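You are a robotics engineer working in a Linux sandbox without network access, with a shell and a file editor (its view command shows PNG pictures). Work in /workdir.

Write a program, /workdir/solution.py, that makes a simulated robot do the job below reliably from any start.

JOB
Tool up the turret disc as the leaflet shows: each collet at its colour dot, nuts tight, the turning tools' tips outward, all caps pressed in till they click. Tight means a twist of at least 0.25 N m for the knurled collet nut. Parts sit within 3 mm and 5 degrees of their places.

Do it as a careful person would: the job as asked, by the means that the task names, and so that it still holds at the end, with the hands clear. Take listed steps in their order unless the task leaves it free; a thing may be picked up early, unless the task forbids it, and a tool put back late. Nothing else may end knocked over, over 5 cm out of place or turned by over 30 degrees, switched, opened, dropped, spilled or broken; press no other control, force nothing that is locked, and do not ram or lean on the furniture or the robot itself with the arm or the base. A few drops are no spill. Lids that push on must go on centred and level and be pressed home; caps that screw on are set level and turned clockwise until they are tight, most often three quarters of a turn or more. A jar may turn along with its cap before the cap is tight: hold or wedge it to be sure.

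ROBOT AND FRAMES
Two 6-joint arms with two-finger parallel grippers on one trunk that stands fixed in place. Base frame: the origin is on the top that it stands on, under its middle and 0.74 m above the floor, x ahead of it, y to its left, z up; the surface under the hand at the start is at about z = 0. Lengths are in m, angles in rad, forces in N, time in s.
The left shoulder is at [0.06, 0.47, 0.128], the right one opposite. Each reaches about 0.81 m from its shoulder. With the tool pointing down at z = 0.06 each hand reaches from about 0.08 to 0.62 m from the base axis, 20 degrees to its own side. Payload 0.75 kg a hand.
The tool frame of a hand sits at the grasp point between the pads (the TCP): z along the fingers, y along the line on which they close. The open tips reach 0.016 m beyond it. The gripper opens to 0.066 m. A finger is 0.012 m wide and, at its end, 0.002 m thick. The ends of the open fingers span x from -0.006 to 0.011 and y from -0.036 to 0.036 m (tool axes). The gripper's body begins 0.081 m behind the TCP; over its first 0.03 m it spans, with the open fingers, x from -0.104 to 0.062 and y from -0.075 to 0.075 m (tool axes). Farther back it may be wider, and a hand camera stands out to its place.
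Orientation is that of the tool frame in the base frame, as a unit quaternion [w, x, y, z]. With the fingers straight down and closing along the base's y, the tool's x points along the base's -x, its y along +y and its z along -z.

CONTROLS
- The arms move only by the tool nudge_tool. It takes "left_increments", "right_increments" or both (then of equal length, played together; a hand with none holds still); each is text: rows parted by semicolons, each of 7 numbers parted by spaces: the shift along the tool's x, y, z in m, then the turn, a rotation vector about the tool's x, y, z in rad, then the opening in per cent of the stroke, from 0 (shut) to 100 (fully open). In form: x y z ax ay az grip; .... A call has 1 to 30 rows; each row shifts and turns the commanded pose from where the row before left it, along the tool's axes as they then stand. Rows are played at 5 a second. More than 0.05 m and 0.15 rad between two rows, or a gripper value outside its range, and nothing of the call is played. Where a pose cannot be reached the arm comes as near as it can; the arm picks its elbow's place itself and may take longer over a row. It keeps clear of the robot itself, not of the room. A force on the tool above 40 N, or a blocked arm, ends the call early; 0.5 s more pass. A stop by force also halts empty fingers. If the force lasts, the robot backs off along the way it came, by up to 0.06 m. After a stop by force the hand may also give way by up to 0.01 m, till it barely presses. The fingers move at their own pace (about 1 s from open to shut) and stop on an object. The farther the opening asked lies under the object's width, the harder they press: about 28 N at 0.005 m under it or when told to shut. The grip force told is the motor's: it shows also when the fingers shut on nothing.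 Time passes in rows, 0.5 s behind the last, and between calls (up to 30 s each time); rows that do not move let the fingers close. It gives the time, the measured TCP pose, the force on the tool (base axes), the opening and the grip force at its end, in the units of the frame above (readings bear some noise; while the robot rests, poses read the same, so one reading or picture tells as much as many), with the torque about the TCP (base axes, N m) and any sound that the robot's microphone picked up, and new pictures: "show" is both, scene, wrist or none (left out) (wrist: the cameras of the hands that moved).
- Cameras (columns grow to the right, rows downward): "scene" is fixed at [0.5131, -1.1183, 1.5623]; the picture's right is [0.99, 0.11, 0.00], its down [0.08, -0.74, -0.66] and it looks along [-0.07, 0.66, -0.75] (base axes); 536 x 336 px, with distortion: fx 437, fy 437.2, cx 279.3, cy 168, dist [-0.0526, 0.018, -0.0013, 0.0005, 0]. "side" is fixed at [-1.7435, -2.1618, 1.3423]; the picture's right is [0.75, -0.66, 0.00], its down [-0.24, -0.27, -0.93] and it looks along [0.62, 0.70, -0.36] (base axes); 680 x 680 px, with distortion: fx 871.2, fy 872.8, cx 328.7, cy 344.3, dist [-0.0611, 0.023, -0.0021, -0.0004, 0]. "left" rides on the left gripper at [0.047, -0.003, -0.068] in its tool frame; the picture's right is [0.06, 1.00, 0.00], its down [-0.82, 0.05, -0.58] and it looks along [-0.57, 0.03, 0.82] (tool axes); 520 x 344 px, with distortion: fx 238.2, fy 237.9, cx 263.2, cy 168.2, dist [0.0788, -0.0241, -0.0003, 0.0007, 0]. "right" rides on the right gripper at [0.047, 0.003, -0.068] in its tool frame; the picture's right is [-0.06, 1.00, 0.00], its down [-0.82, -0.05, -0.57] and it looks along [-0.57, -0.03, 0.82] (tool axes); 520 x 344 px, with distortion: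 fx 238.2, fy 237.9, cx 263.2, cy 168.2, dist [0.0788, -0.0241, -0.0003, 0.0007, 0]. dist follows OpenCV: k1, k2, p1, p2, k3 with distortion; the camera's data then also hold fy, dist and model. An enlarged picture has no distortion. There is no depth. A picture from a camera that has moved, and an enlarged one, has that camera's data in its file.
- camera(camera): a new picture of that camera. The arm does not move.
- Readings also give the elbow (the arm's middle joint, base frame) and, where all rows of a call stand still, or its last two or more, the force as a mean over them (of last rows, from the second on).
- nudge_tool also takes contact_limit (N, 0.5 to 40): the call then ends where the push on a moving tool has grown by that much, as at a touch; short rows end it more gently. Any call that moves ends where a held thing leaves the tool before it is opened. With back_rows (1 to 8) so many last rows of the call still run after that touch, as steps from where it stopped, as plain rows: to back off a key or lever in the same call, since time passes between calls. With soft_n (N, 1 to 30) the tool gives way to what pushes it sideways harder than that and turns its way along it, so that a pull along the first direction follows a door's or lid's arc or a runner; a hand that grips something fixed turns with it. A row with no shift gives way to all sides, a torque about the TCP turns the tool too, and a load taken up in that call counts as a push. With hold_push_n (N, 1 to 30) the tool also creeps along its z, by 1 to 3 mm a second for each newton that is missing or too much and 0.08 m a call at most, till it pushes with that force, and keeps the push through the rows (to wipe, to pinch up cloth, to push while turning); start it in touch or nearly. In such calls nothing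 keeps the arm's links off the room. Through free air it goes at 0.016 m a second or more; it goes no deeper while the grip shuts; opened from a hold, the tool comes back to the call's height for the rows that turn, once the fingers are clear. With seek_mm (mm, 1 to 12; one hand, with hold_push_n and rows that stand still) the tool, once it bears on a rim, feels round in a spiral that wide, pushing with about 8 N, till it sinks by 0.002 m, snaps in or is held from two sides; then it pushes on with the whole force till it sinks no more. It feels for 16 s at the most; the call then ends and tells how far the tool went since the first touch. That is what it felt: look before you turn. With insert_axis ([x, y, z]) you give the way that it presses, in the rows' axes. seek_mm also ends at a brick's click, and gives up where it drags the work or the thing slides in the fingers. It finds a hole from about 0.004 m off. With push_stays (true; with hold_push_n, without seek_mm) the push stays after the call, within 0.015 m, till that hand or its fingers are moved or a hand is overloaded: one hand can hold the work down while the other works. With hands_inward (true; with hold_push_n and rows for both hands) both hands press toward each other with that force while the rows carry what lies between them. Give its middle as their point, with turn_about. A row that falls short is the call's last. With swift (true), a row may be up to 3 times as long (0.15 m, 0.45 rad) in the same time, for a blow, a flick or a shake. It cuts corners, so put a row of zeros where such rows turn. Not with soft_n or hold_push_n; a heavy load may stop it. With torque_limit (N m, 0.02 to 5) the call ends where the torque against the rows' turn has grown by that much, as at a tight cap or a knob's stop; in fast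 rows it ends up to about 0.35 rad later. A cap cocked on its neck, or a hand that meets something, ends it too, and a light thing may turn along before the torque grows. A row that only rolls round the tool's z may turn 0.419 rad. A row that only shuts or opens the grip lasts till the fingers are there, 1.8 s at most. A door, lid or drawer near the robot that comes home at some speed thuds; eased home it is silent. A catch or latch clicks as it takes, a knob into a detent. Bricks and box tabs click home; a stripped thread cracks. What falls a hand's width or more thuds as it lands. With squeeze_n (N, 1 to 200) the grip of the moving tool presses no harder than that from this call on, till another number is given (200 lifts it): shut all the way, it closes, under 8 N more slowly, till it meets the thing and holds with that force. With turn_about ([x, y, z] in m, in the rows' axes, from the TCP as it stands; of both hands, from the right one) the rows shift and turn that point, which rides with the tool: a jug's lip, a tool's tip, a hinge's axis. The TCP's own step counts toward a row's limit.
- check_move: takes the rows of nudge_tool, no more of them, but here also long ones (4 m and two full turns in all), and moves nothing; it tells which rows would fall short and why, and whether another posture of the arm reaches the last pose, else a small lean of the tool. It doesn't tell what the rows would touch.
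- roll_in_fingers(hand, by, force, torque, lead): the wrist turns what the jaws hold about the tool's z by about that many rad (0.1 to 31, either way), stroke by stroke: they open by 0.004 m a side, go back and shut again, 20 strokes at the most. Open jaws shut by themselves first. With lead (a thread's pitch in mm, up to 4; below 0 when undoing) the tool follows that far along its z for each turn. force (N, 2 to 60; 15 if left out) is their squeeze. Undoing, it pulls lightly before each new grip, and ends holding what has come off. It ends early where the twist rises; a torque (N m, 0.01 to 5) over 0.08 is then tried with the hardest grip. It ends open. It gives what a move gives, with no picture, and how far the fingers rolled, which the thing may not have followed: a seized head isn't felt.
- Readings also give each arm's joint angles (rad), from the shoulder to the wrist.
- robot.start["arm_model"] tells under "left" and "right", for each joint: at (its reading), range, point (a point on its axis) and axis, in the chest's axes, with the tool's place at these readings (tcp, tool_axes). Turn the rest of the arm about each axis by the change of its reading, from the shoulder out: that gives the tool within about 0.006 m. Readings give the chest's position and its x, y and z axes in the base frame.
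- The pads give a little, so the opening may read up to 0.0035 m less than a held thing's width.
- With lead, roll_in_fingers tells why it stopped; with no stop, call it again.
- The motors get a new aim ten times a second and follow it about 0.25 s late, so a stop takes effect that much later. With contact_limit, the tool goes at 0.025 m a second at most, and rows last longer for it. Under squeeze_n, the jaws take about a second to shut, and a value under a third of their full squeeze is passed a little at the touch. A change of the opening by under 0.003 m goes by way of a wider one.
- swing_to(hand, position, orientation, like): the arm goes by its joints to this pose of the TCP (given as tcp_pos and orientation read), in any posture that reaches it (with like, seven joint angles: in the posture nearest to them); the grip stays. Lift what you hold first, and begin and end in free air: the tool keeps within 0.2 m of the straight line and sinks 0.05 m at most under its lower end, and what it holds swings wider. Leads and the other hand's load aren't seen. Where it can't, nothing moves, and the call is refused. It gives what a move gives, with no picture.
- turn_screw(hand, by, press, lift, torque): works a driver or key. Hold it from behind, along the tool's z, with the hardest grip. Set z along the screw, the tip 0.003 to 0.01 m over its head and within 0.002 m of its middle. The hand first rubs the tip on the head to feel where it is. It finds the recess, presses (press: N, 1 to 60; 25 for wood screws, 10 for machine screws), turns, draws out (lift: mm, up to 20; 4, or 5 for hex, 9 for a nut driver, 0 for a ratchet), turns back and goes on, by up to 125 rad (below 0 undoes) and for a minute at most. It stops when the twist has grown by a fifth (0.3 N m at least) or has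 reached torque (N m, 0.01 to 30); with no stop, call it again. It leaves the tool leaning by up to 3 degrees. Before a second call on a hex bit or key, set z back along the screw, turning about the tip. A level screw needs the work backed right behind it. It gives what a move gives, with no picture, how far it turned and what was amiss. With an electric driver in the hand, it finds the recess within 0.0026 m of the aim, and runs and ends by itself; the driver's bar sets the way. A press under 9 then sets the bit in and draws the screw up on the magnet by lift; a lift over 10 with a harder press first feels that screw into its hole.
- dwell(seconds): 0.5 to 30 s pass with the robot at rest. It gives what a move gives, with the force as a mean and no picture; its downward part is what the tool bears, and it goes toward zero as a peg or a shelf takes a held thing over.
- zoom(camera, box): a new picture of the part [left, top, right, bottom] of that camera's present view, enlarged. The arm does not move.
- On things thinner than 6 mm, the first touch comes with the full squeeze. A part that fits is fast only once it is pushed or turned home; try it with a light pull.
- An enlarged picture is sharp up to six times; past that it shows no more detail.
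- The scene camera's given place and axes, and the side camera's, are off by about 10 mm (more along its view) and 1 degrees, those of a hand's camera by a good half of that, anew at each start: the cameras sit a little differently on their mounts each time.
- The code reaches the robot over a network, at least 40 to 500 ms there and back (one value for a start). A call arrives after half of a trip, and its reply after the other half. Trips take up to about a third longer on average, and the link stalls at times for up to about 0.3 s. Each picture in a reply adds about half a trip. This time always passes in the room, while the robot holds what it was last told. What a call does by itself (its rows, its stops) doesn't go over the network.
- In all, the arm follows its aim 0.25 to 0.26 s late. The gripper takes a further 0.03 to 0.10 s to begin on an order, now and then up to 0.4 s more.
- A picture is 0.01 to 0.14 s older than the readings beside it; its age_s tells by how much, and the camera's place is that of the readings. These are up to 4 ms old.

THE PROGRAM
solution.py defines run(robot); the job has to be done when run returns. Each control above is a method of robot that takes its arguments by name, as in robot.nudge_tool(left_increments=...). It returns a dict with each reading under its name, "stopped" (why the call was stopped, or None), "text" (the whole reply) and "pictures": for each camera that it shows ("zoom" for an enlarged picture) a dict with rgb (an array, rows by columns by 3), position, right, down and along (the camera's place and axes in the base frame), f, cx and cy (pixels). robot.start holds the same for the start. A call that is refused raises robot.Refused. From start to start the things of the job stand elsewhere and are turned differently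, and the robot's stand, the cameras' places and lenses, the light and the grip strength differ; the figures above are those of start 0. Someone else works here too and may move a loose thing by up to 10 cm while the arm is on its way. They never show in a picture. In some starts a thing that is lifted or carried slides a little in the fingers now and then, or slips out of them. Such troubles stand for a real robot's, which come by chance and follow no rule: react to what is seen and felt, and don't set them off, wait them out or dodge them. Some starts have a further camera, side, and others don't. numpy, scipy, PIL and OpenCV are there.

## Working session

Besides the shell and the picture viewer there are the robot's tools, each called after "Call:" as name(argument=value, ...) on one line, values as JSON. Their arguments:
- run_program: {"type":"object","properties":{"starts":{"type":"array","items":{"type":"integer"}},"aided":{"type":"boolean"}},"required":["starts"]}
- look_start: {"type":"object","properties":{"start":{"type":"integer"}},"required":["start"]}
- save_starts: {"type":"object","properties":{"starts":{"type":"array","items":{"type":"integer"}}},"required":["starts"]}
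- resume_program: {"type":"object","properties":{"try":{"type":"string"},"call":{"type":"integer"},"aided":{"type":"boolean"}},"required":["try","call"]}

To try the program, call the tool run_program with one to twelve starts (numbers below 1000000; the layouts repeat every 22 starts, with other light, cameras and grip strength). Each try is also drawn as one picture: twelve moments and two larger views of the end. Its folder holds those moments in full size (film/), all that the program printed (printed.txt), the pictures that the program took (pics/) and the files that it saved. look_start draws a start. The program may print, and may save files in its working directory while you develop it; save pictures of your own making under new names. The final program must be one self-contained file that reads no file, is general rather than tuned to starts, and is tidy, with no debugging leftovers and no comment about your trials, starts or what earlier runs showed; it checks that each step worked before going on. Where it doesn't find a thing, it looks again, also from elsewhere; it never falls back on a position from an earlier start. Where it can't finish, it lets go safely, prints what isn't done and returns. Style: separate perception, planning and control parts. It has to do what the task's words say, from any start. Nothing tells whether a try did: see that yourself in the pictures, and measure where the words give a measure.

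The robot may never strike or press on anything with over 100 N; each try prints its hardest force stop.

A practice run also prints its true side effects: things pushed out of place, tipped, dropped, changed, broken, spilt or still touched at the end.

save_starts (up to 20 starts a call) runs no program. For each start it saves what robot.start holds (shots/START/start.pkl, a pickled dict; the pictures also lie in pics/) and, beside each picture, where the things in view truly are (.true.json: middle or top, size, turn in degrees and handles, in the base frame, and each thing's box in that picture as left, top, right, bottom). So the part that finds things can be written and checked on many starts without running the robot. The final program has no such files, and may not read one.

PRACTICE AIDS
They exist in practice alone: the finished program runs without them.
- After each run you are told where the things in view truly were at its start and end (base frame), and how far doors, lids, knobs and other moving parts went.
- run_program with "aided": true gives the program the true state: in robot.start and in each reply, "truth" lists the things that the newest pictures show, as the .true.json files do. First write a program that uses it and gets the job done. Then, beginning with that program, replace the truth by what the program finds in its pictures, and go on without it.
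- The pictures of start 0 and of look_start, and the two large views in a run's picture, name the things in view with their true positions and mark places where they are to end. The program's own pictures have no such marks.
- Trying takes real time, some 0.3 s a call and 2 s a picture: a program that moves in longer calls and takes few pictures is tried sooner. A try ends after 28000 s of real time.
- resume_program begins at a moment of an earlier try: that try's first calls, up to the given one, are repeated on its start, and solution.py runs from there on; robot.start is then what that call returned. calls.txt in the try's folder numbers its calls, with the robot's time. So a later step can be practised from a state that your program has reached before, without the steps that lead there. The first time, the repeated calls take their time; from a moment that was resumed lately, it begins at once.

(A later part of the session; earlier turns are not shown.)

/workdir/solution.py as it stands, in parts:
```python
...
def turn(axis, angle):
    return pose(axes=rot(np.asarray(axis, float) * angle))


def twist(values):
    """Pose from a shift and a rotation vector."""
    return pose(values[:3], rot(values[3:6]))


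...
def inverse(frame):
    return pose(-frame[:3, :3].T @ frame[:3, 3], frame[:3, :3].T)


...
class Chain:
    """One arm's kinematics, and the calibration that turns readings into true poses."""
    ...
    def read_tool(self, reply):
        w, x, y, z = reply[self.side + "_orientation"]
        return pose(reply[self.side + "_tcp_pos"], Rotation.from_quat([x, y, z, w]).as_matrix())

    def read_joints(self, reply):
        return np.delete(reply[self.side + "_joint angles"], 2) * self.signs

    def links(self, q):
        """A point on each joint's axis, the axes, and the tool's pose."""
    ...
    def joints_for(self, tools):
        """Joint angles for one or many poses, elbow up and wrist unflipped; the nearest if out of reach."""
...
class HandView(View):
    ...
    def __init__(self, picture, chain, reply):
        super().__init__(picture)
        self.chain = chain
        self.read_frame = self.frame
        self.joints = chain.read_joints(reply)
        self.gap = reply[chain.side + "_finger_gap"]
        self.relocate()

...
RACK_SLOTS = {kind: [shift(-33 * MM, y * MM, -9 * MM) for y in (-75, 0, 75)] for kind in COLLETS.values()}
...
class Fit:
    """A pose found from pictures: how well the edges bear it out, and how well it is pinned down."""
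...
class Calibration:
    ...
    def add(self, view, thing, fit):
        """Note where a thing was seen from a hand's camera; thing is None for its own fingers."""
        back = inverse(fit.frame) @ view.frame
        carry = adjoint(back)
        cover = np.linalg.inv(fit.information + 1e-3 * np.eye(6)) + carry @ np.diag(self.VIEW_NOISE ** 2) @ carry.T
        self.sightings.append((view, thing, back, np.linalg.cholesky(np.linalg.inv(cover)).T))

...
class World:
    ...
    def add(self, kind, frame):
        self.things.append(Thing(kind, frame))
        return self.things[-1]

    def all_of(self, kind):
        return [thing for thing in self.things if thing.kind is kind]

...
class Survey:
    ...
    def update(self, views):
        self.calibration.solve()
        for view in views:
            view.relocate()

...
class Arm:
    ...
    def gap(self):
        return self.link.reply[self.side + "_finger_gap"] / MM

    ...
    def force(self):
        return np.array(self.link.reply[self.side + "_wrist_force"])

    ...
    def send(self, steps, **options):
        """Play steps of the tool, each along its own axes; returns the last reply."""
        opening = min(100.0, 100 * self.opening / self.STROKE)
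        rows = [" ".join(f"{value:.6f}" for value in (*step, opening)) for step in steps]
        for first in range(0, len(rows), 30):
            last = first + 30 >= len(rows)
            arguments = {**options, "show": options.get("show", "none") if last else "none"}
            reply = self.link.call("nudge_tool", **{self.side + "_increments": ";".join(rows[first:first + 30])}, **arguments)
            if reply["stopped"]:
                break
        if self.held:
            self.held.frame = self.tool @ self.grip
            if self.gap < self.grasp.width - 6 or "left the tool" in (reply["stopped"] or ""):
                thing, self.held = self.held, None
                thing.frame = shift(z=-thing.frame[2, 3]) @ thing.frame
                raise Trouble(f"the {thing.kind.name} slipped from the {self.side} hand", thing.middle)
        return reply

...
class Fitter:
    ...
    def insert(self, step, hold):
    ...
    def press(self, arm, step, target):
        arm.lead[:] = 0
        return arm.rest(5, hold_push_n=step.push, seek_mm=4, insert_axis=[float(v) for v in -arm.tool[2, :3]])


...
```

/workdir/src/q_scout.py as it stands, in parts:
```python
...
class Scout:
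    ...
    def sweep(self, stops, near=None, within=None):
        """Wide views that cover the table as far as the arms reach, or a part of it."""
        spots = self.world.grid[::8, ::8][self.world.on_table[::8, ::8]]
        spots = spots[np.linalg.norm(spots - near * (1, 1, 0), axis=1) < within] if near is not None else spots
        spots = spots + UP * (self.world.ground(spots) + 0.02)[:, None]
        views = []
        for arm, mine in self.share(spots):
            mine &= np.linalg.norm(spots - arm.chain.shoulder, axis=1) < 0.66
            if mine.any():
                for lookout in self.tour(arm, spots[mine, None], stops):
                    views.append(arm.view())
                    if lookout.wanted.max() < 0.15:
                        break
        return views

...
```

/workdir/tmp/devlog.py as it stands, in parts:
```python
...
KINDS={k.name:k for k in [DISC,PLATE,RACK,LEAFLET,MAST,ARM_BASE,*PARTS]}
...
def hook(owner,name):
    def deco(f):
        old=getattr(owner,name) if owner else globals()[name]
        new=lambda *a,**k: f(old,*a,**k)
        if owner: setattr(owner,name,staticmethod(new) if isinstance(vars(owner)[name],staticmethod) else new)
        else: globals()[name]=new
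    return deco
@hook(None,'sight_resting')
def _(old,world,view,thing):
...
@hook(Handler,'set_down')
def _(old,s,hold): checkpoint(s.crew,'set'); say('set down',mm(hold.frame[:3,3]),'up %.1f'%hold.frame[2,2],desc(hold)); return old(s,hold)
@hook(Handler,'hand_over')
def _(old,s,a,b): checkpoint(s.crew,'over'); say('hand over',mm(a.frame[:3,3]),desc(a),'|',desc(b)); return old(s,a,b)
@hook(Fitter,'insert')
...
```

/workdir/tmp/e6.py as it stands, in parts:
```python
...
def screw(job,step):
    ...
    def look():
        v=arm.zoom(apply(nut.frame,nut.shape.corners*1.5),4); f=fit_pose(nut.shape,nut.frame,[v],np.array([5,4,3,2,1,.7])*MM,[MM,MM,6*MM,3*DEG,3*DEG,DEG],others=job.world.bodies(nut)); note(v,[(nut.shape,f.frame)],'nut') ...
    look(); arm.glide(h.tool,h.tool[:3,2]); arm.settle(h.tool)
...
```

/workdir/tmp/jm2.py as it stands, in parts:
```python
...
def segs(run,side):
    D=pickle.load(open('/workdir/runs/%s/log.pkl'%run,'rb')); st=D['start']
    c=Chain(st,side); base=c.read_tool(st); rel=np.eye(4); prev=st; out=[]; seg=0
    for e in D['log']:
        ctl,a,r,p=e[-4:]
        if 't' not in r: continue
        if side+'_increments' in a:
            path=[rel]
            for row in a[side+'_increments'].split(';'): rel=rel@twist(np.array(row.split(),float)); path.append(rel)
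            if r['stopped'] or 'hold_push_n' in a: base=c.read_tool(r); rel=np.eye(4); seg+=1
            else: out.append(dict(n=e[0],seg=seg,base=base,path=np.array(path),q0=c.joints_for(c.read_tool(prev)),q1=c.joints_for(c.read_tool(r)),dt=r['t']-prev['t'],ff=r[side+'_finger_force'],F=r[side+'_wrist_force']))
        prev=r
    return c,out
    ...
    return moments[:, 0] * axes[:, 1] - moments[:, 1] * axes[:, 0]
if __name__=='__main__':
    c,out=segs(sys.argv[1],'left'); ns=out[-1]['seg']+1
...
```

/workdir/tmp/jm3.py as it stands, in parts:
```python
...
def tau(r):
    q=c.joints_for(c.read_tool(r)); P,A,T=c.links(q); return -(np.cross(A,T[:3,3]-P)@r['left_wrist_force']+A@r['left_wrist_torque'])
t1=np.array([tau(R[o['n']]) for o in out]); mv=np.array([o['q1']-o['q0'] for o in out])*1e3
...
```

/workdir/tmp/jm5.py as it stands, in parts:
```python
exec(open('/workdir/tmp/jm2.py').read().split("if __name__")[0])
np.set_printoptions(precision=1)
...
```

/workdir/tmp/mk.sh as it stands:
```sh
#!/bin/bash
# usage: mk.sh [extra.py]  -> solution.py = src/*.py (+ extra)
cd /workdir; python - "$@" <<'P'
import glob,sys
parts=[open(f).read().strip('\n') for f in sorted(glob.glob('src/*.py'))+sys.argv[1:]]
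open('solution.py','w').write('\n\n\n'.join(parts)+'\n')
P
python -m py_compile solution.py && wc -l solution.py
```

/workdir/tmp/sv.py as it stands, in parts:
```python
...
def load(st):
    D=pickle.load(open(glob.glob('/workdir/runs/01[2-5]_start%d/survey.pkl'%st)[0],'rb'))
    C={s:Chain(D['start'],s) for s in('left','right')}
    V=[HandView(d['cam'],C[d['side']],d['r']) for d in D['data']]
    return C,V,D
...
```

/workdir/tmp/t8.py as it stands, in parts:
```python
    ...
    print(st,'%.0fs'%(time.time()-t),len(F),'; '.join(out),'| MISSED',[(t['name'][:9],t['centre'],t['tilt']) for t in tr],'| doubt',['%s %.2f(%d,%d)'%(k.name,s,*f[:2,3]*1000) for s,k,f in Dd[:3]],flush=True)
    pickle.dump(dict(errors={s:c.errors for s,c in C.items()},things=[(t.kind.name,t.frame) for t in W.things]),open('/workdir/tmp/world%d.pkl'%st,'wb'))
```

Call:
run_program(starts=[111,112])

```text
start 111: the program ran to its end; ended at 160 s after 65 calls; force stops 0; side effects: none; picture: runs/019_start111/film.png
truly, at the start (base frame, m): collet holder middle [0.293, 0.531, 0.037], turned 135.0 degrees; red collet middle [0.31, -0.167, 0.038], turned -73.0 degrees; gold spot drill middle [0.366, -0.128, 0.037], turned -73.0 degrees; collet holder middle [0.092, 0.189, 0.037], turned -68.0 degrees; yellow collet middle [0.332, -0.239, 0.038], turned -73.0 degrees; black twist drill middle [0.381, -0.174, 0.042], turned -73.0 degrees; collet holder middle [0.498, 0.437, 0.037], turned 160.0 degrees; green collet middle [0.354, -0.311, 0.038], turned -73.0 degrees; silver reamer middle [0.395, -0.219, 0.041], turned -73.0 degrees; turning holder middle [0.451, 0.201, 0.037], turned -72.0 degrees; black facing tool middle [0.401, -0.268, 0.039], turned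 -73.0 degrees; turning holder middle [0.184, 0.2, 0.037], turned 93.0 degrees; silver threading tool middle [0.416, -0.314, 0.039], turned -73.0 degrees; knurled collet nut middle [0.091, -0.08, 0.013], turned 152.0 degrees; knurled collet nut middle [0.037, -0.201, 0.013], turned 91.0 degrees; knurled collet nut middle [0.128, -0.256, 0.013], turned -170.0 degrees
truly, at the end (base frame, m): collet holder middle [0.293, 0.531, 0.037], turned 135.0 degrees; red collet middle [0.31, -0.167, 0.038], turned -73.0 degrees; gold spot drill middle [0.366, -0.128, 0.037], turned -73.0 degrees; collet holder middle [0.092, 0.189, 0.037], turned -68.0 degrees; yellow collet middle [0.332, -0.239, 0.038], turned -73.0 degrees; black twist drill middle [0.381, -0.174, 0.042], turned -73.0 degrees; collet holder middle [0.498, 0.437, 0.037], turned 160.0 degrees; green collet middle [0.354, -0.311, 0.038], turned -73.0 degrees; silver reamer middle [0.395, -0.219, 0.041], turned -73.0 degrees; turning holder middle [0.451, 0.201, 0.037], turned -72.0 degrees; black facing tool middle [0.401, -0.268, 0.039], turned -73.0 degrees; turning holder middle [0.184, 0.2, 0.037], turned 93.0 degrees; silver threading tool middle [0.416, -0.314, 0.039], turned -73.0 degrees; knurled collet nut middle [0.091, -0.08, 0.013], turned 152.0 degrees; knurled collet nut middle [0.037, -0.201, 0.013], turned 91.0 degrees; knurled collet nut middle [0.128, -0.256, 0.013], turned -170.0 degrees
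Traceback (most recent call last):
  File "solution.py", line 2471, in run
    job.scout.survey(); say('missing',[k.name for k in job.scout.missing(PARTS)],crew.link.reply['t'],'disc',mm(job.disc.frame[:3,3]),heading(job.disc.frame)/DEG)
    ~~~~~~~~~~~~~~~~^^
  File "solution.py", line 2110, in survey
    self.take_stock(views)
    ~~~~~~~~~~~~~~~^^^^^^^
  File "solution.py", line 2123, in take_stock
    if len(self.missing(RACK_SLOTS)) > 0:
           ~~~~~~~~~~~~^^^^^^^^^^^^
  File "solution.py", line 2113, in missing
    return list((Counter(kinds) - Counter(thing.kind for thing in self.world.things)).elements())
                 ~~~~~~~~~~~~~~~^~~~~~~~~~~~~~~~~~~~~~~~~~~~~~~~~~~~~~~~~~~~~~~~~~~~
TypeError: unsupported operand type(s) for -: 'list' and 'int'

start 112: the program ran to its end; ended at 170 s after 69 calls; force stops 0; side effects: none; picture: runs/019_start112/film.png
truly, at the start (base frame, m): collet holder middle [0.551, 0.37, 0.037], turned -135.0 degrees; red collet middle [0.411, -0.119, 0.038], turned -72.0 degrees; gold spot drill middle [0.467, -0.078, 0.037], turned -72.0 degrees; collet holder middle [0.577, 0.532, 0.037], turned -146.0 degrees; yellow collet middle [0.434, -0.19, 0.038], turned -72.0 degrees; black twist drill middle [0.482, -0.124, 0.042], turned -72.0 degrees; collet holder middle [0.212, 0.186, 0.037], turned -2.0 degrees; green collet middle [0.457, -0.261, 0.038], turned -72.0 degrees; silver reamer middle [0.497, -0.17, 0.041], turned -72.0 degrees; turning holder middle [0.112, 0.249, 0.037], turned -118.0 degrees; black facing tool middle [0.503, -0.218, 0.039], turned -72.0 degrees; turning holder middle [0.247, 0.434, 0.023], turned -122.0 degrees; silver threading tool middle [0.519, -0.264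, 0.039], turned -72.0 degrees; knurled collet nut middle [0.283, -0.006, 0.013], turned 79.0 degrees; knurled collet nut middle [0.223, -0.078, 0.013], turned 31.0 degrees; knurled collet nut middle [0.324, -0.26, 0.013], turned -10.0 degrees
truly, at the end (base frame, m): collet holder middle [0.551, 0.37, 0.037], turned -135.0 degrees; red collet middle [0.411, -0.119, 0.038], turned -72.0 degrees; gold spot drill middle [0.467, -0.078, 0.037], turned -72.0 degrees; collet holder middle [0.577, 0.532, 0.037], turned -146.0 degrees; yellow collet middle [0.434, -0.19, 0.038], turned -72.0 degrees; black twist drill middle [0.482, -0.124, 0.042], turned -72.0 degrees; collet holder middle [0.212, 0.186, 0.037], turned -2.0 degrees; green collet middle [0.457, -0.261, 0.038], turned -72.0 degrees; silver reamer middle [0.497, -0.17, 0.041], turned -72.0 degrees; turning holder middle [0.112, 0.249, 0.037], turned -118.0 degrees; black facing tool middle [0.503, -0.218, 0.039], turned -72.0 degrees; turning holder middle [0.247, 0.434, 0.023], turned -122.0 degrees; silver threading tool middle [0.519, -0.264, 0.039], turned -72.0 degrees; knurled collet nut middle [0.283, -0.006, 0.013], turned 79.0 degrees; knurled collet nut middle [0.223, -0.078, 0.013], turned 31.0 degrees; knurled collet nut middle [0.324, -0.26, 0.013], turned -10.0 degrees
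Traceback (most recent call last):
  File "solution.py", line 2471, in run
    job.scout.survey(); say('missing',[k.name for k in job.scout.missing(PARTS)],crew.link.reply['t'],'disc',mm(job.disc.frame[:3,3]),heading(job.disc.frame)/DEG)
    ~~~~~~~~~~~~~~~~^^
  File "solution.py", line 2110, in survey
    self.take_stock(views)
    ~~~~~~~~~~~~~~~^^^^^^^
  File "solution.py", line 2123, in take_stock
    if len(self.missing(RACK_SLOTS)) > 0:
           ~~~~~~~~~~~~^^^^^^^^^^^^
  File "solution.py", line 2113, in missing
    return list((Counter(kinds) - Counter(thing.kind for thing in self.world.things)).elements())
                 ~~~~~~~~~~~~~~~^~~~~~~~~~~~~~~~~~~~~~~~~~~~~~~~~~~~~~~~~~~~~~~~~~~~
TypeError: unsupported operand type(s) for -: 'list' and 'int'
```

```bash
cd /workdir; sed -i 's/self.missing(RACK_SLOTS)/self.missing(list(RACK_SLOTS))/; s/if len(self.missing(list(RACK_SLOTS))) > 0:/if self.missing(list(RACK_SLOTS)):/' src/q_scout.py
cat > tmp/mock.py <<'E'
# kinematic dry run of solution.py (dev harness included): mock.py start...
import sys,pickle,glob,os,time
import numpy as np
from scipy.spatial.transform import Rotation
def play(st,patch=None):
    G={'__name__':'sol'}; exec(compile(open('/workdir/solution.py').read(),'solution.py','exec'),G); g=type('g',(),{})(); vars(g).update(G)
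    start=pickle.load(open('/workdir/shots/%d/start.pkl'%(st%22 if st%22<20 else 0),'rb')); E=pickle.load(open('/workdir/tmp/world%d.pkl'%st,'rb'))
    S={}
    class Robot:
        Refused=type('Refused',(Exception,),{})
        def __init__(s):
            s.start=start; s.ch={k:g.Chain(start,k) for k in('left','right')}; s.T={k:c.read_tool(start) for k,c in s.ch.items()}; s.gap=dict(left=.066,right=.066); s.t=0
        def reply(s,**k):
            r=dict(t=s.t,stopped=None,text='',pictures={})
            for a,c in s.ch.items():
                q=c.joints_for(s.T[a]); s.T[a]=c.links(q)[2]; x,y,z,w=Rotation.from_matrix(s.T[a][:3,:3]).as_quat()
                r.update({a+'_tcp_pos':list(s.T[a][:3,3]),a+'_orientation':[w,x,y,z],a+'_finger_gap':s.gap[a],a+'_wrist_force':[0,0,0],a+'_wrist_torque':[0,0,0],a+'_finger_force':0,a+'_joint angles':list(np.insert(q*c.signs,2,0))})
            return {**r,**k}
        def nudge_tool(s,**k):
            for a in s.ch:
                if a+'_increments' in k:
                    rows=np.array([r.split() for r in k[a+'_increments'].split(';')],float); assert len(rows)<=30; s.t+=len(rows)*.2+.7
                    for r in rows:
                        assert np.linalg.norm(r[:3])<=.05 and (np.linalg.norm(r[3:6])<=.15 or np.linalg.norm(r[3:5])<1e-9 and abs(r[5])<.419) and 0<=r[6]<=100,r
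                        s.T[a]=s.T[a]@g.twist(r)
                    s.gap[a]=rows[-1,6]/100*.066 or S.get(a,0)
                    if 'hold_push_n' in k and 'target' in S: arm=S['arm']; s.T[a]=S['target']@g.inverse(arm.grip); return s.reply(heard='snap')
            return s.reply()
        def roll_in_fingers(s,**k): return s.reply(text='tight')
    G['note']=lambda *a:None; G['savelog']=lambda *a:None; G['Arm'].PLAY=G['Arm'].PLAY*1e-3
    def survey(sc):
        W=sc.world
        for n,f in E['things'][3:]: W.add(g.KINDS[n],f)
        W.on_table=E.get('on_table',W.on_table); rack=W.all_of(g.RACK)[0].frame
        if rack[1,0]>0.7 or abs(rack[1,0])<0.7 and rack[0,0]<0: rack=rack@g.turn(g.UP,np.pi)
        for (k,sl),i in zip(g.RACK_SLOTS.items(),(2,1,0,4,3,2,1,0)): W.add(k,rack@sl[i]@g.turn(g.UP,np.pi))
        sc.crew.lowest=g.TRAVEL_HEIGHT
    G['Scout'].survey=survey; G['Scout'].look_again=lambda *a:None
    G['Arm'].view=lambda s:s.lens; G['Arm'].zoom=lambda s,*a:s.lens
    G['fit_pose']=lambda shape,frame,*a,**k:g.Fit(frame,1,100,np.eye(6)*1e8)
    G['sight_resting']=lambda w,v,t:(1,t.frame)
    if not os.environ.get('V'):
        G['say']=lambda *a: print(*a) if a[0] in('set down','hand over') else None
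    @g.hook(G['Handler'],'grab')
    def _(old,s,arm,thing,grasp): S[arm.side]=grasp.width/1000; return old(s,arm,thing,grasp)
    @g.hook(G['Fitter'],'press')
    def _(old,s,arm,step,target):
        S.update(arm=arm,target=target); r=old(s,arm,step,target); del S['target']; return r
    if patch: patch(G,g,S)
    R=Robot(); t=time.time(); print('==',st); G['run'](R); print('   calls',g.CALLS[0],'sim %.0f real %.0f'%(R.t,time.time()-t))
if __name__=='__main__':
    for st in sys.argv[1:]: play(int(st))
E
tmp/mk.sh tmp/devlog.py tmp/e6.py; python tmp/mock.py 111 112 2>&1 | tail -40
```

```text
2478 solution.py
  File "solution.py", line 2473, in run
    job.do(step)
    ~~~~~~^^^^^^
  File "solution.py", line 2409, in <lambda>
    new=lambda *a,**k: f(old,*a,**k)
                       ~^^^^^^^^^^^^
  File "solution.py", line 2440, in _
    checkpoint(s.crew,'%s %d'%(step.kind.name,step.number)); savelog(); return old(s,step)
                                                                               ~~~^^^^^^^^
  File "solution.py", line 2359, in do
    raise Trouble(f"{step} could not be fitted")
sol.Trouble: the blue cap at station 8 could not be fitted
== 111
the nut at station 2: no nut was found
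the nut at station 2: no nut was found
the nut at station 2: no nut was found
the nut at station 2: no nut was found
the nut at station 2: no nut was found
the nut at station 2: no nut was found
the nut at station 2: no nut was found
the nut at station 2: no nut was found
the nut at station 2: no nut was found
the nut at station 2: no nut was found
the nut at station 2: no nut was found
the nut at station 2: no nut was found
   calls 319 sim 466 real 13
== 112
the blue cap at station 8: no blue cap was found
the blue cap at station 8: no blue cap was found
the blue cap at station 8: no blue cap was found
the blue cap at station 8: no blue cap was found
the blue cap at station 8: no blue cap was found
the blue cap at station 8: no blue cap was found
the blue cap at station 8: no blue cap was found
the blue cap at station 8: no blue cap was found
the blue cap at station 8: no blue cap was found
the blue cap at station 8: no blue cap was found
the blue cap at station 8: no blue cap was found
the blue cap at station 8: no blue cap was found
   calls 50 sim 73 real 3
```

Call:
run_program(starts=[111,112])

```text
start 111: the program ran to its end; ended at 1846 s after 774 calls; force stops 0; side effects: none; picture: runs/020_start111/film.png
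truly, at the start (base frame, m): collet holder middle [0.293, 0.531, 0.037], turned 135.0 degrees; red collet middle [0.31, -0.167, 0.038], turned -73.0 degrees; gold spot drill middle [0.366, -0.128, 0.037], turned -73.0 degrees; collet holder middle [0.092, 0.189, 0.037], turned -68.0 degrees; yellow collet middle [0.332, -0.239, 0.038], turned -73.0 degrees; black twist drill middle [0.381, -0.174, 0.042], turned -73.0 degrees; collet holder middle [0.498, 0.437, 0.037], turned 160.0 degrees; green collet middle [0.354, -0.311, 0.038], turned -73.0 degrees; silver reamer middle [0.395, -0.219, 0.041], turned -73.0 degrees; turning holder middle [0.451, 0.201, 0.037], turned -72.0 degrees; black facing tool middle [0.401, -0.268, 0.039], turned -73.0 degrees; turning holder middle [0.184, 0.2, 0.037], turned 93.0 degrees; silver threading tool middle [0.416, -0.314, 0.039], turned -73.0 degrees; knurled collet nut middle [0.091, -0.08, 0.013], turned 152.0 degrees; knurled collet nut middle [0.037, -0.201, 0.013], turned 91.0 degrees; knurled collet nut middle [0.128, -0.256, 0.013], turned -170.0 degrees
truly, at the end (base frame, m): collet holder middle [0.27, 0.152, 0.065], turned -1.0 degrees; red collet middle [0.198, -0.023, 0.096], turned -15.0 degrees; gold spot drill middle [0.198, -0.022, 0.111], turned -15.0 degrees; collet holder middle [0.198, -0.022, 0.065], turned -135.0 degrees; yellow collet middle [0.342, -0.022, 0.096], turned -46.0 degrees; black twist drill middle [0.342, -0.022, 0.116], turned -26.0 degrees; collet holder middle [0.342, -0.022, 0.065], turned 133.0 degrees; green collet middle [0.271, 0.152, 0.096], turned -151.0 degrees; silver reamer middle [0.271, 0.152, 0.115], turned 15.0 degrees; turning holder middle [0.168, 0.05,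 0.065], turned -90.0 degrees; black facing tool middle [0.16, 0.05, 0.113], turned -91.0 degrees; turning holder middle [0.372, 0.05, 0.065], turned -180.0 degrees; silver threading tool middle [0.382, 0.039, 0.137], turned 89.0 degrees; knurled collet nut middle [0.27, 0.152, 0.107], turned -144.0 degrees; knurled collet nut middle [0.342, -0.022, 0.107], turned -75.0 degrees; knurled collet nut middle [0.198, -0.022, 0.104], turned 178.0 degrees
-0.4]
[673]  press [ 0.   0.1 69.9 -0.   0.4 -0.2] -> [ 4.6 -0.4  8.8 -0.6 -1.9  0.2] [-0.1 -2.4  5.3] 14s the right tool went since the first touch: [-0.0005, 0.0006, -0.0025]
[674]  held 0.25/100 [-0.2  0.5 -0.3] [ 0.   8.3 -0. ]
[674]  now [ 2.9 -0.7  9.3 -0.8  6.4  0.1]
[679] screw r p0 h1 w41 c0.1 o58
[681]  nut 0.73 [-0.2  0.4  5.6  0.1  0.4 -0. ]
[687]  roll fingers rolled: 6.842 / strokes: 5 [ -1.   -0.5  -5.8  -0.5   0.9 168.4] 1526.9 66.10000000000001
[688]  roll fingers rolled: 8.796 / strokes: 4 [  0.   -0.4  -3.5  -1.5   1.7 167.7] 1599.8 65.9
[689]     roll_in_fingers fingers rolled: 3.63 / strokes: 5 / stopped: the twist at the wrist rose to the torque asked for
[689]  roll fingers rolled: 3.63 / strokes: 5 / stopped: the twist at the wrist rose to the torque asked for [  0.4   0.1  -0.6  -2.4   0.4 107.9] 1698.1 66.10000000000001
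[695]  nut 0.81 [ 0.4 -0.3  0.5 -0.3 -0.1 -0. ]
[695] pick facing tool [ 400.5 -267.3   41. ] up 1.0 r p-14 h31 w11 c0.1 o28
[697]  pre 0.62 [ 0.8  0.2 -0.1]
[702]  grabbed gap 11.2 [ 0.2 -0.5  1.8 -0.1 -0.  -0.2]
[705] insert the facing tool at station 1 r p-15 h29 w11 c1.1 o28
[707]  held 0.43/88 [ 0.9  0.3 -0.6] [-0.4  1.   0.1]
[709]  seat disc 0.60/96 [0.8 0.5 0.3]
[710]  seat turning holder 0.56/184 [ 0.2 -0.   0.8]
[716]  press [-1.6  0.4 27.8  0.4 -0.2 -0.2] -> [ 3.3  0.9 18.5 -1.8  0.7 -0.9] [4.5 5.3 5.4] 18s the right tool went since the first touch: [-0.0048, -0.0023, -0.0092]
[717]  held 0.40/87 [0.9 0.1 4.3] [-0.4  1.3  0.3]
[717]  now [ 3.7  0.9 14.  -1.9 -0.6 -1. ]
[722] pick threading tool [ 415.3 -312.4   41.3] up 1.0 r p29 h28 w11 c1.0 o28
[724]  pre 0.53 [ 1.1 -0.2  0.2]
[729]  grabbed gap 11.2 [ 0.8  1.   0.8 -0.2 -0.1 -0. ]
[732] set down [ 500.  -524.1    5.7] up 0.2 r p29 h28 w11 c1.4 o28
[734]  held 0.33/58 [-0.9  0.5  0.1] [ 0.4 -5.7  0.3]
[744] pick threading tool [ 500.8 -561.3    6.4] up 0.2 r p-50 h33 w11 c0.2 o28
[747]  pre 0.58 [ 0.9 -0.2 -0.2]
[751]  grabbed gap 11.2 [-0.5 -0.8  1.2 -0.2  0.1  0.2]
[755] insert the threading tool at station 5 r p-49 h33 w11 c2.0 o28
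[758]  held 0.65/76 [ 1.6  0.2 -1. ] [ 0.1  1.6 -0.3]
[760]  seat disc 0.00/0 [0. 0. 0.]
[761]  seat turning holder 0.33/66 [-0.8 -0.2  1.3]
[767]  press [ 3.8 -5.2 28.4 -0.2  0.5 -0.8] -> [  4.6 -10.7  23.9   0.3  -1.3  -1.1] [ -3.1 -12.8   8.1] 15s the right tool went since the first touch: [-0.0014, -0.0078, -0.0011]
[768]  held 0.55/78 [-1.3  0.2  0.3] [ 0.1  1.7 -0.1]
[768]  now [  4.6 -10.6  25.    0.5   0.3  -1.2]

start 112: the program ran to its end; ended at 7470 s after 3125 calls; force stops 6, the hardest at 52 N; side effects: tu facing is still touched; picture: runs/020_start112/film.png
truly, at the start (base frame, m): collet holder middle [0.551, 0.37, 0.037], turned -135.0 degrees; red collet middle [0.411, -0.119, 0.038], turned -72.0 degrees; gold spot drill middle [0.467, -0.078, 0.037], turned -72.0 degrees; collet holder middle [0.577, 0.532, 0.037], turned -146.0 degrees; yellow collet middle [0.434, -0.19, 0.038], turned -72.0 degrees; black twist drill middle [0.482, -0.124, 0.042], turned -72.0 degrees; collet holder middle [0.212, 0.186, 0.037], turned -2.0 degrees; green collet middle [0.457, -0.261, 0.038], turned -72.0 degrees; silver reamer middle [0.497, -0.17, 0.041], turned -72.0 degrees; turning holder middle [0.112, 0.249, 0.037], turned -118.0 degrees; black facing tool middle [0.503, -0.218, 0.039], turned -72.0 degrees; turning holder middle [0.247, 0.434, 0.023], turned -122.0 degrees; silver threading tool middle [0.519, -0.264, 0.039], turned -72.0 degrees; knurled collet nut middle [0.283, -0.006, 0.013], turned 79.0 degrees; knurled collet nut middle [0.223, -0.078, 0.013], turned 31.0 degrees; knurled collet nut middle [0.324, -0.26, 0.013], turned -10.0 degrees
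truly, at the end (base frame, m): collet holder middle [0.298, 0.078, 0.065], turned 137.0 degrees; red collet middle [0.297, 0.078, 0.096], turned -73.0 degrees; collet holder middle [0.442, 0.078, 0.065], turned 134.0 degrees; yellow collet middle [0.442, 0.078, 0.096], turned -16.0 degrees; black twist drill middle [0.442, 0.078, 0.116], turned -7.0 degrees; collet holder middle [0.363, 0.311, 0.064], turned 100.0 degrees; green collet middle [0.369, 0.252, 0.07], turned 58.0 degrees; silver reamer middle [0.373, 0.225, 0.074], turned -103.0 degrees; turning holder middle [0.477, 0.154, 0.091], turned -3.0 degrees; black facing tool middle [0.341, -0.061, 0.219], turned 179.0 degrees; turning holder middle [0.268, 0.15, 0.065], turned -89.0 degrees; silver threading tool middle [0.519, -0.264, 0.039], turned -72.0 degrees; knurled collet nut middle [0.364, 0.253, 0.078], turned 2.0 degrees; knurled collet nut middle [0.442, 0.078, 0.108], turned -118.0 degrees; knurled collet nut middle [0.298, 0.078, 0.107], turned 165.0 degrees; blue blanking cap middle [0.37, 0.045, 0.067], turned -101.0 degrees
ardest at 52 N / fingers rolled: 6.44 / strokes: 5 [  1.3  -4.5   5.7  -1.2   1.3 127.2] 7357.1 66.10000000000001
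[3082]     roll_in_fingers stops so far: 6, the hardest at 52 N / fingers rolled: 2.775 / strokes: 3 / stopped: the grip shut on nothing
[3082]  roll stops so far: 6, the hardest at 52 N / fingers rolled: 2.775 / strokes: 3 / stopped: the grip shut on nothing [ -1.6  -5.1  13.5   0.1   1.4 133.7] 7396.4 44.5
[3083]     roll_in_fingers stops so far: 6, the hardest at 52 N / fingers rolled: 0.0 / strokes: 0 / stopped: the jaws are shut, and hold nothing
[3083]  roll stops so far: 6, the hardest at 52 N / fingers rolled: 0.0 / strokes: 0 / stopped: the jaws are shut, and hold nothing [ -1.5  -5.2  13.4   0.1   1.4 134.2] 7398.7 44.1
[3089]  nut 0.51 [-0.1  0.4  3.8 -1.8 -0.5 -0. ]
[3089] pick facing tool [ 502.7 -213.7   40.6] up 1.0 r p0 h54 w11 c0.0 o28
[3093]  pre 0.63 [ 0.1 -0.2 -0.1]
[3100]  grabbed gap 11.4 [-0.4 -0.  -0.7  0.2  0.8  0. ]
[3104] hand over [340.  -49.9 185.4] r p0 h55 w11 c0.4 o23 | l p80 h35 w11 c0.4 o23
[3108]  held 0.66/120 [-1.2 -0.2  1.8] [ 0.1  0.4 -0. ]
[3110]  offer 0.55/192 [-3.1  1.5 -0.1]
[3119]  grabbed gap 11.4 [-4.9 -0.3  4.3 -0.1 -0.5 -0.3]
the facing tool at station 1: there is no way on for the facing tool
the facing tool at station 1: there is no way on for the facing tool
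the facing tool at station 1: there is no way on for the facing tool
the facing tool at station 1: there is no way on for the facing tool
the facing tool at station 1: there is no way on for the facing tool
the facing tool at station 1: there is no way on for the facing tool
the facing tool at station 1: there is no way on for the facing tool
the facing tool at station 1: there is no way on for the facing tool
the facing tool at station 1: there is no way on for the facing tool
the facing tool at station 1: there is no way on for the facing tool
Traceback (most recent call last):
  File "solution.py", line 2473, in run
    job.do(step)
    ~~~~~~^^^^^^
  File "solution.py", line 2409, in <lambda>
    new=lambda *a,**k: f(old,*a,**k)
                       ~^^^^^^^^^^^^
  File "solution.py", line 2440, in _
    checkpoint(s.crew,'%s %d'%(step.kind.name,step.number)); savelog(); return old(s,step)
                                                                               ~~~^^^^^^^^
  File "solution.py", line 2359, in do
    raise Trouble(f"{step} could not be fitted")
<run_path>.Trouble: the facing tool at station 1 could not be fitted
```

```bash
cd /workdir; sed -e 's/  */ /g; s/\[ /[/g; s/ \]/]/g; s/the \(left\|right\) tool went since the first touch/went/; s/stopped in row . (\(left\|right\) hand): //' runs/020_start111/printed.txt | cut -c1-210 | grep -v "grabbed\|] pre" | head -150
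```

```text
[110] missing [] 253.3 disc [267.6 49.5 59.7] -179.52710913091468
[110] pick orange cap [353.9 258.1 49.3] up 1.0 l p0 h13 w52 c0.0 o66
[125] insert the orange cap in the middle l p0 h13 w52 c1.0 o66
[127] held 0.65/148 [-0.2 0.2 0.3] [-0.1 0.3 -0.]
[129] seat disc 0.54/225 [0.9 -0.4 0.5]
[135] nudge_tool went: [-0.0006, 0.0019, -0.0082] / heard: snap / it sank and bears again, or is held from two sides; the commanded pose is now the mea
[136] held 0.61/140 [0.6 -0.3 -2.4] [0.5 3. -0.]
[136] now [0.2 -0. 2. 0.5 -0.3 2.]
[141] pick blue cap [122.3 288. 12.] up 1.0 l p-9 h16 w32 c0.0 o48
[152] insert the blue cap at station 3 l p-9 h16 w32 c1.4 o48
[154] held 0.63/87 [-0.4 -0.2 -0.6] [0.1 0.8 -0.]
[156] seat disc 0.75/68 [0.7 -0.1 0.6]
[162] nudge_tool went: [-0.0011, 0.0003, -0.0126] / heard: snap / it sank and bears again, or is held from two sides; the commanded pose is now the mea
[163] held 0.56/81 [0.9 0. -2.2] [0.2 4.3 -0.1]
[163] now [-0.1 0.2 2.3 0.4 0.2 0.2]
[168] pick blue cap [184.9 399.1 13.1] up 1.0 l p0 h16 w32 c0.0 o48
the blue cap at station 6: something keeps the left hand from the blue cap
[195] pick blue cap [133.4 326.9 13.9] up 1.0 l p0 h16 w32 c0.0 o48
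[208] insert the blue cap at station 6 l p0 h15 w32 c1.1 o48
[210] held 0.58/90 [-1.1 -0. 0.8] [-0. 0.1 -0.]
[212] seat disc 0.58/236 [0.5 -0.2 0.6]
[216] nudge_tool went: [-0.0005, -0.0005, -0.0028] / heard: snap / it sank and bears again, or is held from two sides; the commanded pose is now the me
[217] held 0.66/88 [0.9 -0.1 -1.9] [-0.1 -0.7 -0.]
[217] now [-0.4 0. 2.6 -0.2 -0.1 0.2]
[222] pick blue cap [32.6 327.5 11.9] up 1.0 l p0 h16 w32 c0.0 o48
[232] insert the blue cap at station 8 l p0 h16 w32 c0.8 o48
[234] held 0.62/89 [-0.2 0.1 0.5] [-0.1 0.2 0.]
[236] seat disc 0.49/248 [1.5 0.2 0.5]
[240] nudge_tool went: [-0.0009, 0.0034, -0.0135] / heard: snap / it sank and bears again, or is held from two sides; the commanded pose is now the mea
[241] held 0.51/85 [0.7 -0.1 -2.4] [-0.2 1.8 0.]
[241] now [-0.5 -0.5 1.9 -0.8 -0.7 -0.2]
[247] pick collet holder [493.6 438. 37.1] up 1.0 l p-14 h39 w46 c0.0 o62
[261] insert the collet holder at station 4 l p-14 h40 w46 c0.2 o62
[263] held 0.28/172 [0.7 -0.1 4.] [0.4 -0.7 -0.1]
[265] seat disc 0.64/75 [0.6 0.4 0.6]
[272] held 0.26/177 [-1.3 0.2 0.7] [0.2 -1. -0.2]
[272] now [5.4 0.5 -1.3 -0.2 -2.1 0.3]
[278] pick collet holder [88.2 186.3 36.8] up 1.0 l p0 h38 w46 c0.0 o62
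[291] insert the collet holder at station 2 l p0 h39 w46 c0.0 o62
[293] held 0.32/160 [-0.2 0. -0.4] [-0. -0.3 0.1]
[295] seat disc 0.63/76 [0.1 -0.6 -0.]
[299] held 0.26/159 [-0.4 0.1 -0.8] [0.2 -1.5 0.2]
[299] now [1.2 -0.6 1.1 -0.3 -0.8 0.8]
[303] pick collet holder [287.4 531. 38.8] up 1.0 l p0 h37 w46 c0.0 o62
[317] insert the collet holder at station 7 l p0 h36 w46 c0.3 o62
[320] held 0.37/156 [-0.6 0.1 0.7] [0. -1.3 -0.3]
[322] seat disc 0.60/263 [0.9 -0.6 0.3]
[328] held 0.23/148 [1.2 0.3 -0.6] [0.1 1.2 -0.1]
[328] now [4. 0.3 25.4 0.6 0.9 0.]
[334] pick turning holder [180. 198.7 37.8] up 1.0 l p0 h37 w46 c0.0 o62
[347] insert the turning holder at station 5 l p0 h38 w46 c0.2 o62
[349] held 0.53/157 [1. 0.3 0.5] [-0.1 0.1 0.1]
[351] seat disc 0.75/46 [0.6 0.7 0.4]
[356] held 0.45/157 [-0.3 0.2 -0.8] [0.2 0. -0.]
[356] now [1.2 -0.3 1.3 -0.4 -0.7 0.2]
[361] pick turning holder [448.9 202.1 38.9] up 1.0 l p0 h61 w32 c0.0 o48
the turning holder at station 1: the turning holder does not come up
[373] insert the turning holder at station 1 l p0 h64 w32 c0.0 o48
[376] held 0.62/158 [-0.5 0.3 5.1] [-0. -0.3 -0.2]
[378] seat disc 0.55/106 [0.8 -0.5 0.3]
[381] held 0.60/163 [0.8 0.1 -1.1] [-0.3 0.5 -0.3]
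[381] now [-0.1 -0.2 1.3 0.1 0.8 -0.3]
[386] pick red collet [308.8 -166.7 38.7] up 1.0 r p0 h27 w24 c0.0 o41
[401] insert the red collet at station 2 r p0 h28 w24 c0.5 o41
[403] held 0.58/122 [0.7 0.5 -0.9] [0.3 0.5 0.]
[405] seat disc 0.63/175 [0.5 0.3 1.]
[406] seat collet holder 0.40/189 [-0.4 0.4 -0.5]
[409] held 0.24/122 [0.6 0.4 -0.4] [0.1 -0.2 0.]
[409] now [2.2 -0. -0.9 -0.4 -0.6 0.1]
[414] pick yellow collet [331.4 -238.4 39.3] up 1.0 r p-4 h27 w24 c0.0 o41
[429] insert the yellow collet at station 4 r p-4 h28 w24 c0.7 o41
[431] held 0.57/146 [-0.6 0.6 -0.3] [0.2 -0.7 -0.]
[433] seat disc 0.61/132 [0.7 0.7 1.3]
[434] seat collet holder 0.51/157 [0.6 -0.2 -0.1]
[437] held 0.47/147 [2.8 0.5 -3.7] [0.1 3.7 -0.]
[437] now [-2.3 0.4 1.6 0.5 1. 0.7]
[442] pick green collet [354.5 -309.9 39.7] up 1.0 r p39 h28 w24 c0.3 o41
[454] insert the green collet at station 7 r p39 h29 w24 c2.5 o41
[457] held 0.64/117 [-0.2 0.4 -0.1] [0.2 0.5 0.3]
[459] seat disc 0.73/91 [1.1 -0.4 0.6]
[460] seat collet holder 0.78/45 [0.3 0. 0.3]
[464] held 0.42/112 [-1.1 0.2 1.1] [0.1 0.4 0.1]
[464] now [-4.1 0.1 -1.9 0.5 3. -1.3]
[468] pick spot drill [365.2 -127.3 38.4] up 1.0 r p0 h38 w8 c0.0 o24
[480] insert the spot drill at station 2 r p0 h38 w8 c0.0 o24
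[482] held 0.82/37 [-0.3 0.7 -0.4] [-0.2 -0.3 0.]
[484] seat disc 0.64/215 [0.5 0.3 0.7]
[485] seat red collet 0.62/147 [-0.8 0.2 1.]
[490] held 0.18/39 [0.7 0. 0.1] [0. 1.2 0.]
[490] now [1. -1. -6.7 -0.5 1.2 -0.3]
[495] pick twist drill [379.5 -172.9 43.] up 1.0 r p-9 h39 w10 c0.1 o26
[508] insert the twist drill at station 4 r p-9 h39 w10 c0.1 o26
[510] held 0.63/45 [-0.4 0.7 0.1] [-0. -0.5 0.]
[512] seat disc 0.76/179 [0.6 0.6 1.1]
[513] seat yellow collet 0.57/144 [0.4 -0.4 0.8]
[520] held 0.17/46 [-0. 0.1 -0.1] [-0. -0.3 0.]
[520] now [0.3 0.3 -6.8 -0.1 -3.5 0.5]
[524] pick reamer [394. -218.6 42.6] up 1.0 r p-39 h41 w12 c0.5 o28
[536] insert the reamer at station 7 r p-40 h40 w12 c1.2 o28
[539] held 0.78/50 [0.8 0.3 0.6] [0.3 0.5 -0.4]
[541] seat disc 0.67/19 [0.8 1. 0.6]
[542] seat green collet 0.65/144 [-1. -0.2 1.7]
[549] held 0.27/50 [-0.9 0.2 -0.6] [-0. 0.1 0.1]
[549] now [1.5 -0.5 -5.3 0.4 -2.3 -0.]
[554] pick nut [89.8 -82.3 14.6] up 1.0 l p-4 h9 w41 c0.0 o58
[570] insert the nut at station 7 l p-4 h8 w41 c0.3 o58
[573] held 0.49/98 [-0. 0.1 1.3] [0.2 0.8 -0.]
[575] seat disc 0.56/165 [0.3 -0.2 0.7]
[576] seat collet holder 0.39/163 [0.3 -0.2 -0.6]
[583] held 0.36/96 [0.2 -0. -0.7] [0.2 1.7 -0.]
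[583] now [4.3 2.1 11. 0. 0.4 0.2]
[587] screw l p0 h1 w41 c0.1 o58
[589] nut 0.66 [0.6 0.6 4.2 -0.2 -1. -0.]
[596] roll_in_fingers fingers rolled: 5.777 / strokes: 4 / stopped: the grip shut on nothing
[596] roll fingers rolled: 5.777 / strokes: 4 / stopped: the grip shut on nothing [-4.3 0.7 13.7 0.6 -0.1 35.5] 1170.3 42.7
[597] roll_in_fingers fingers rolled: 0.0 / strokes: 0 / stopped: the jaws are shut, and hold nothing
[597] roll fingers rolled: 0.0 / strokes: 0 / stopped: the jaws are shut, and hold nothing [-4.3 0.7 13.7 0.6 -0.1 35.4] 1172.6 42.5
[598] roll_in_fingers fingers rolled: 0.0 / strokes: 0 / stopped: the jaws are shut, and hold nothing
[598] roll fingers rolled: 0.0 / strokes: 0 / stopped: the jaws are shut, and hold nothing [-4.4 0.7 13.6 0.6 -0.1 35.2] 1174.8 42.3
[604] nut 0.59 [0.8 0.3 3.3 -0.9 -0.3 0.]
[604] pick nut [36.6 -202.8 13.5] up 1.0 r p-14 h12 w41 c0.1 o58
[620] insert the nut at station 4 r p-14 h13 w41 c0.3 o58
[623] held 0.42/108 [0.7 -0. -0.7] [-0.1 -0.4 0.1]
[625] seat disc 0.68/144 [0.5 0.6 0.9]
[626] seat collet holder 0.56/94 [0.4 -0. 0.1]
[630] held 0.42/109 [0.3 0.3 0.2] [0.5 -0.2 -0.2]
[630] now [-1.1 -0.3 5. -0.3 -1.3 1.2]
[635] screw r p0 h1 w41 c0.7 o58
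[637] nut 0.73 [0.4 -0.5 5.5 -0. 0.2 0.]
[646] roll_in_fingers fingers rolled: 3.927 / strokes: 6 / stopped: the arm has no room for the strokes
[646] roll fingers rolled: 3.927 / strokes: 6 / stopped: the arm has no room for the strokes [0.2 -1.5 -1. 0.8 0.4 137.] 1303.7 41.0
[647] roll_in_fingers fingers rolled: 0.977 / strokes: 4 / stopped: the arm has no room for the strokes
[647] roll fingers rolled: 0.977 / strokes: 4 / stopped: the arm has no room for the strokes [0.9 -1.4 -0.4 1.3 1.1 162.7] 1344.5 41.2
[648] roll_in_fingers stopped: the force on the tool changed by as much as was asked; the commanded pose is now the measured one / fingers rolled: 2.81 / strokes: 2
[648] roll stopped: the force on the tool changed by as much as was asked; the commanded pose is now the measured one / fingers rolled: 2.81 / strokes: 2 [0.2 -1.3 -47.1 0. 1.3 58.3] 1398.3 66.10000000000001
[653] nut 0.72 [-0.2 -0.8 4.4 0.3 1. 0.]
[653] pick nut [129. -257.3 13.9] up 1.0 r p0 h7 w41 c0.0 o58
[664] insert the nut at station 2 r p0 h6 w41 c0.1 o58
[666] held 0.71/87 [-0.5 0.7 0.1] [-0.2 -0.3 -0.]
[668] seat disc 0.70/190 [0.6 0.4 0.8]
[669] seat collet holder 0.46/140 [-0.4 0.4 -0.4]
[674] held 0.25/100 [-0.2 0.5 -0.3] [0. 8.3 -0.]
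[674] now [2.9 -0.7 9.3 -0.8 6.4 0.1]
[679] screw r p0 h1 w41 c0.1 o58
[681] nut 0.73 [-0.2 0.4 5.6 0.1 0.4 -0.]
[687] roll fingers rolled: 6.842 / strokes: 5 [-1. -0.5 -5.8 -0.5 0.9 168.4] 1526.9 66.10000000000001
[688] roll fingers rolled: 8.796 / strokes: 4 [0. -0.4 -3.5 -1.5 1.7 167.7] 1599.8 65.9
[689] roll_in_fingers fingers rolled: 3.63 / strokes: 5 / stopped: the twist at the wrist rose to the torque asked for
[689] roll fingers rolled: 3.63 / strokes: 5 / stopped: the twist at the wrist rose to the torque asked for [0.4 0.1 -0.6 -2.4 0.4 107.9] 1698.1 66.10000000000001
[695] nut 0.81 [0.4 -0.3 0.5 -0.3 -0.1 -0.]
```

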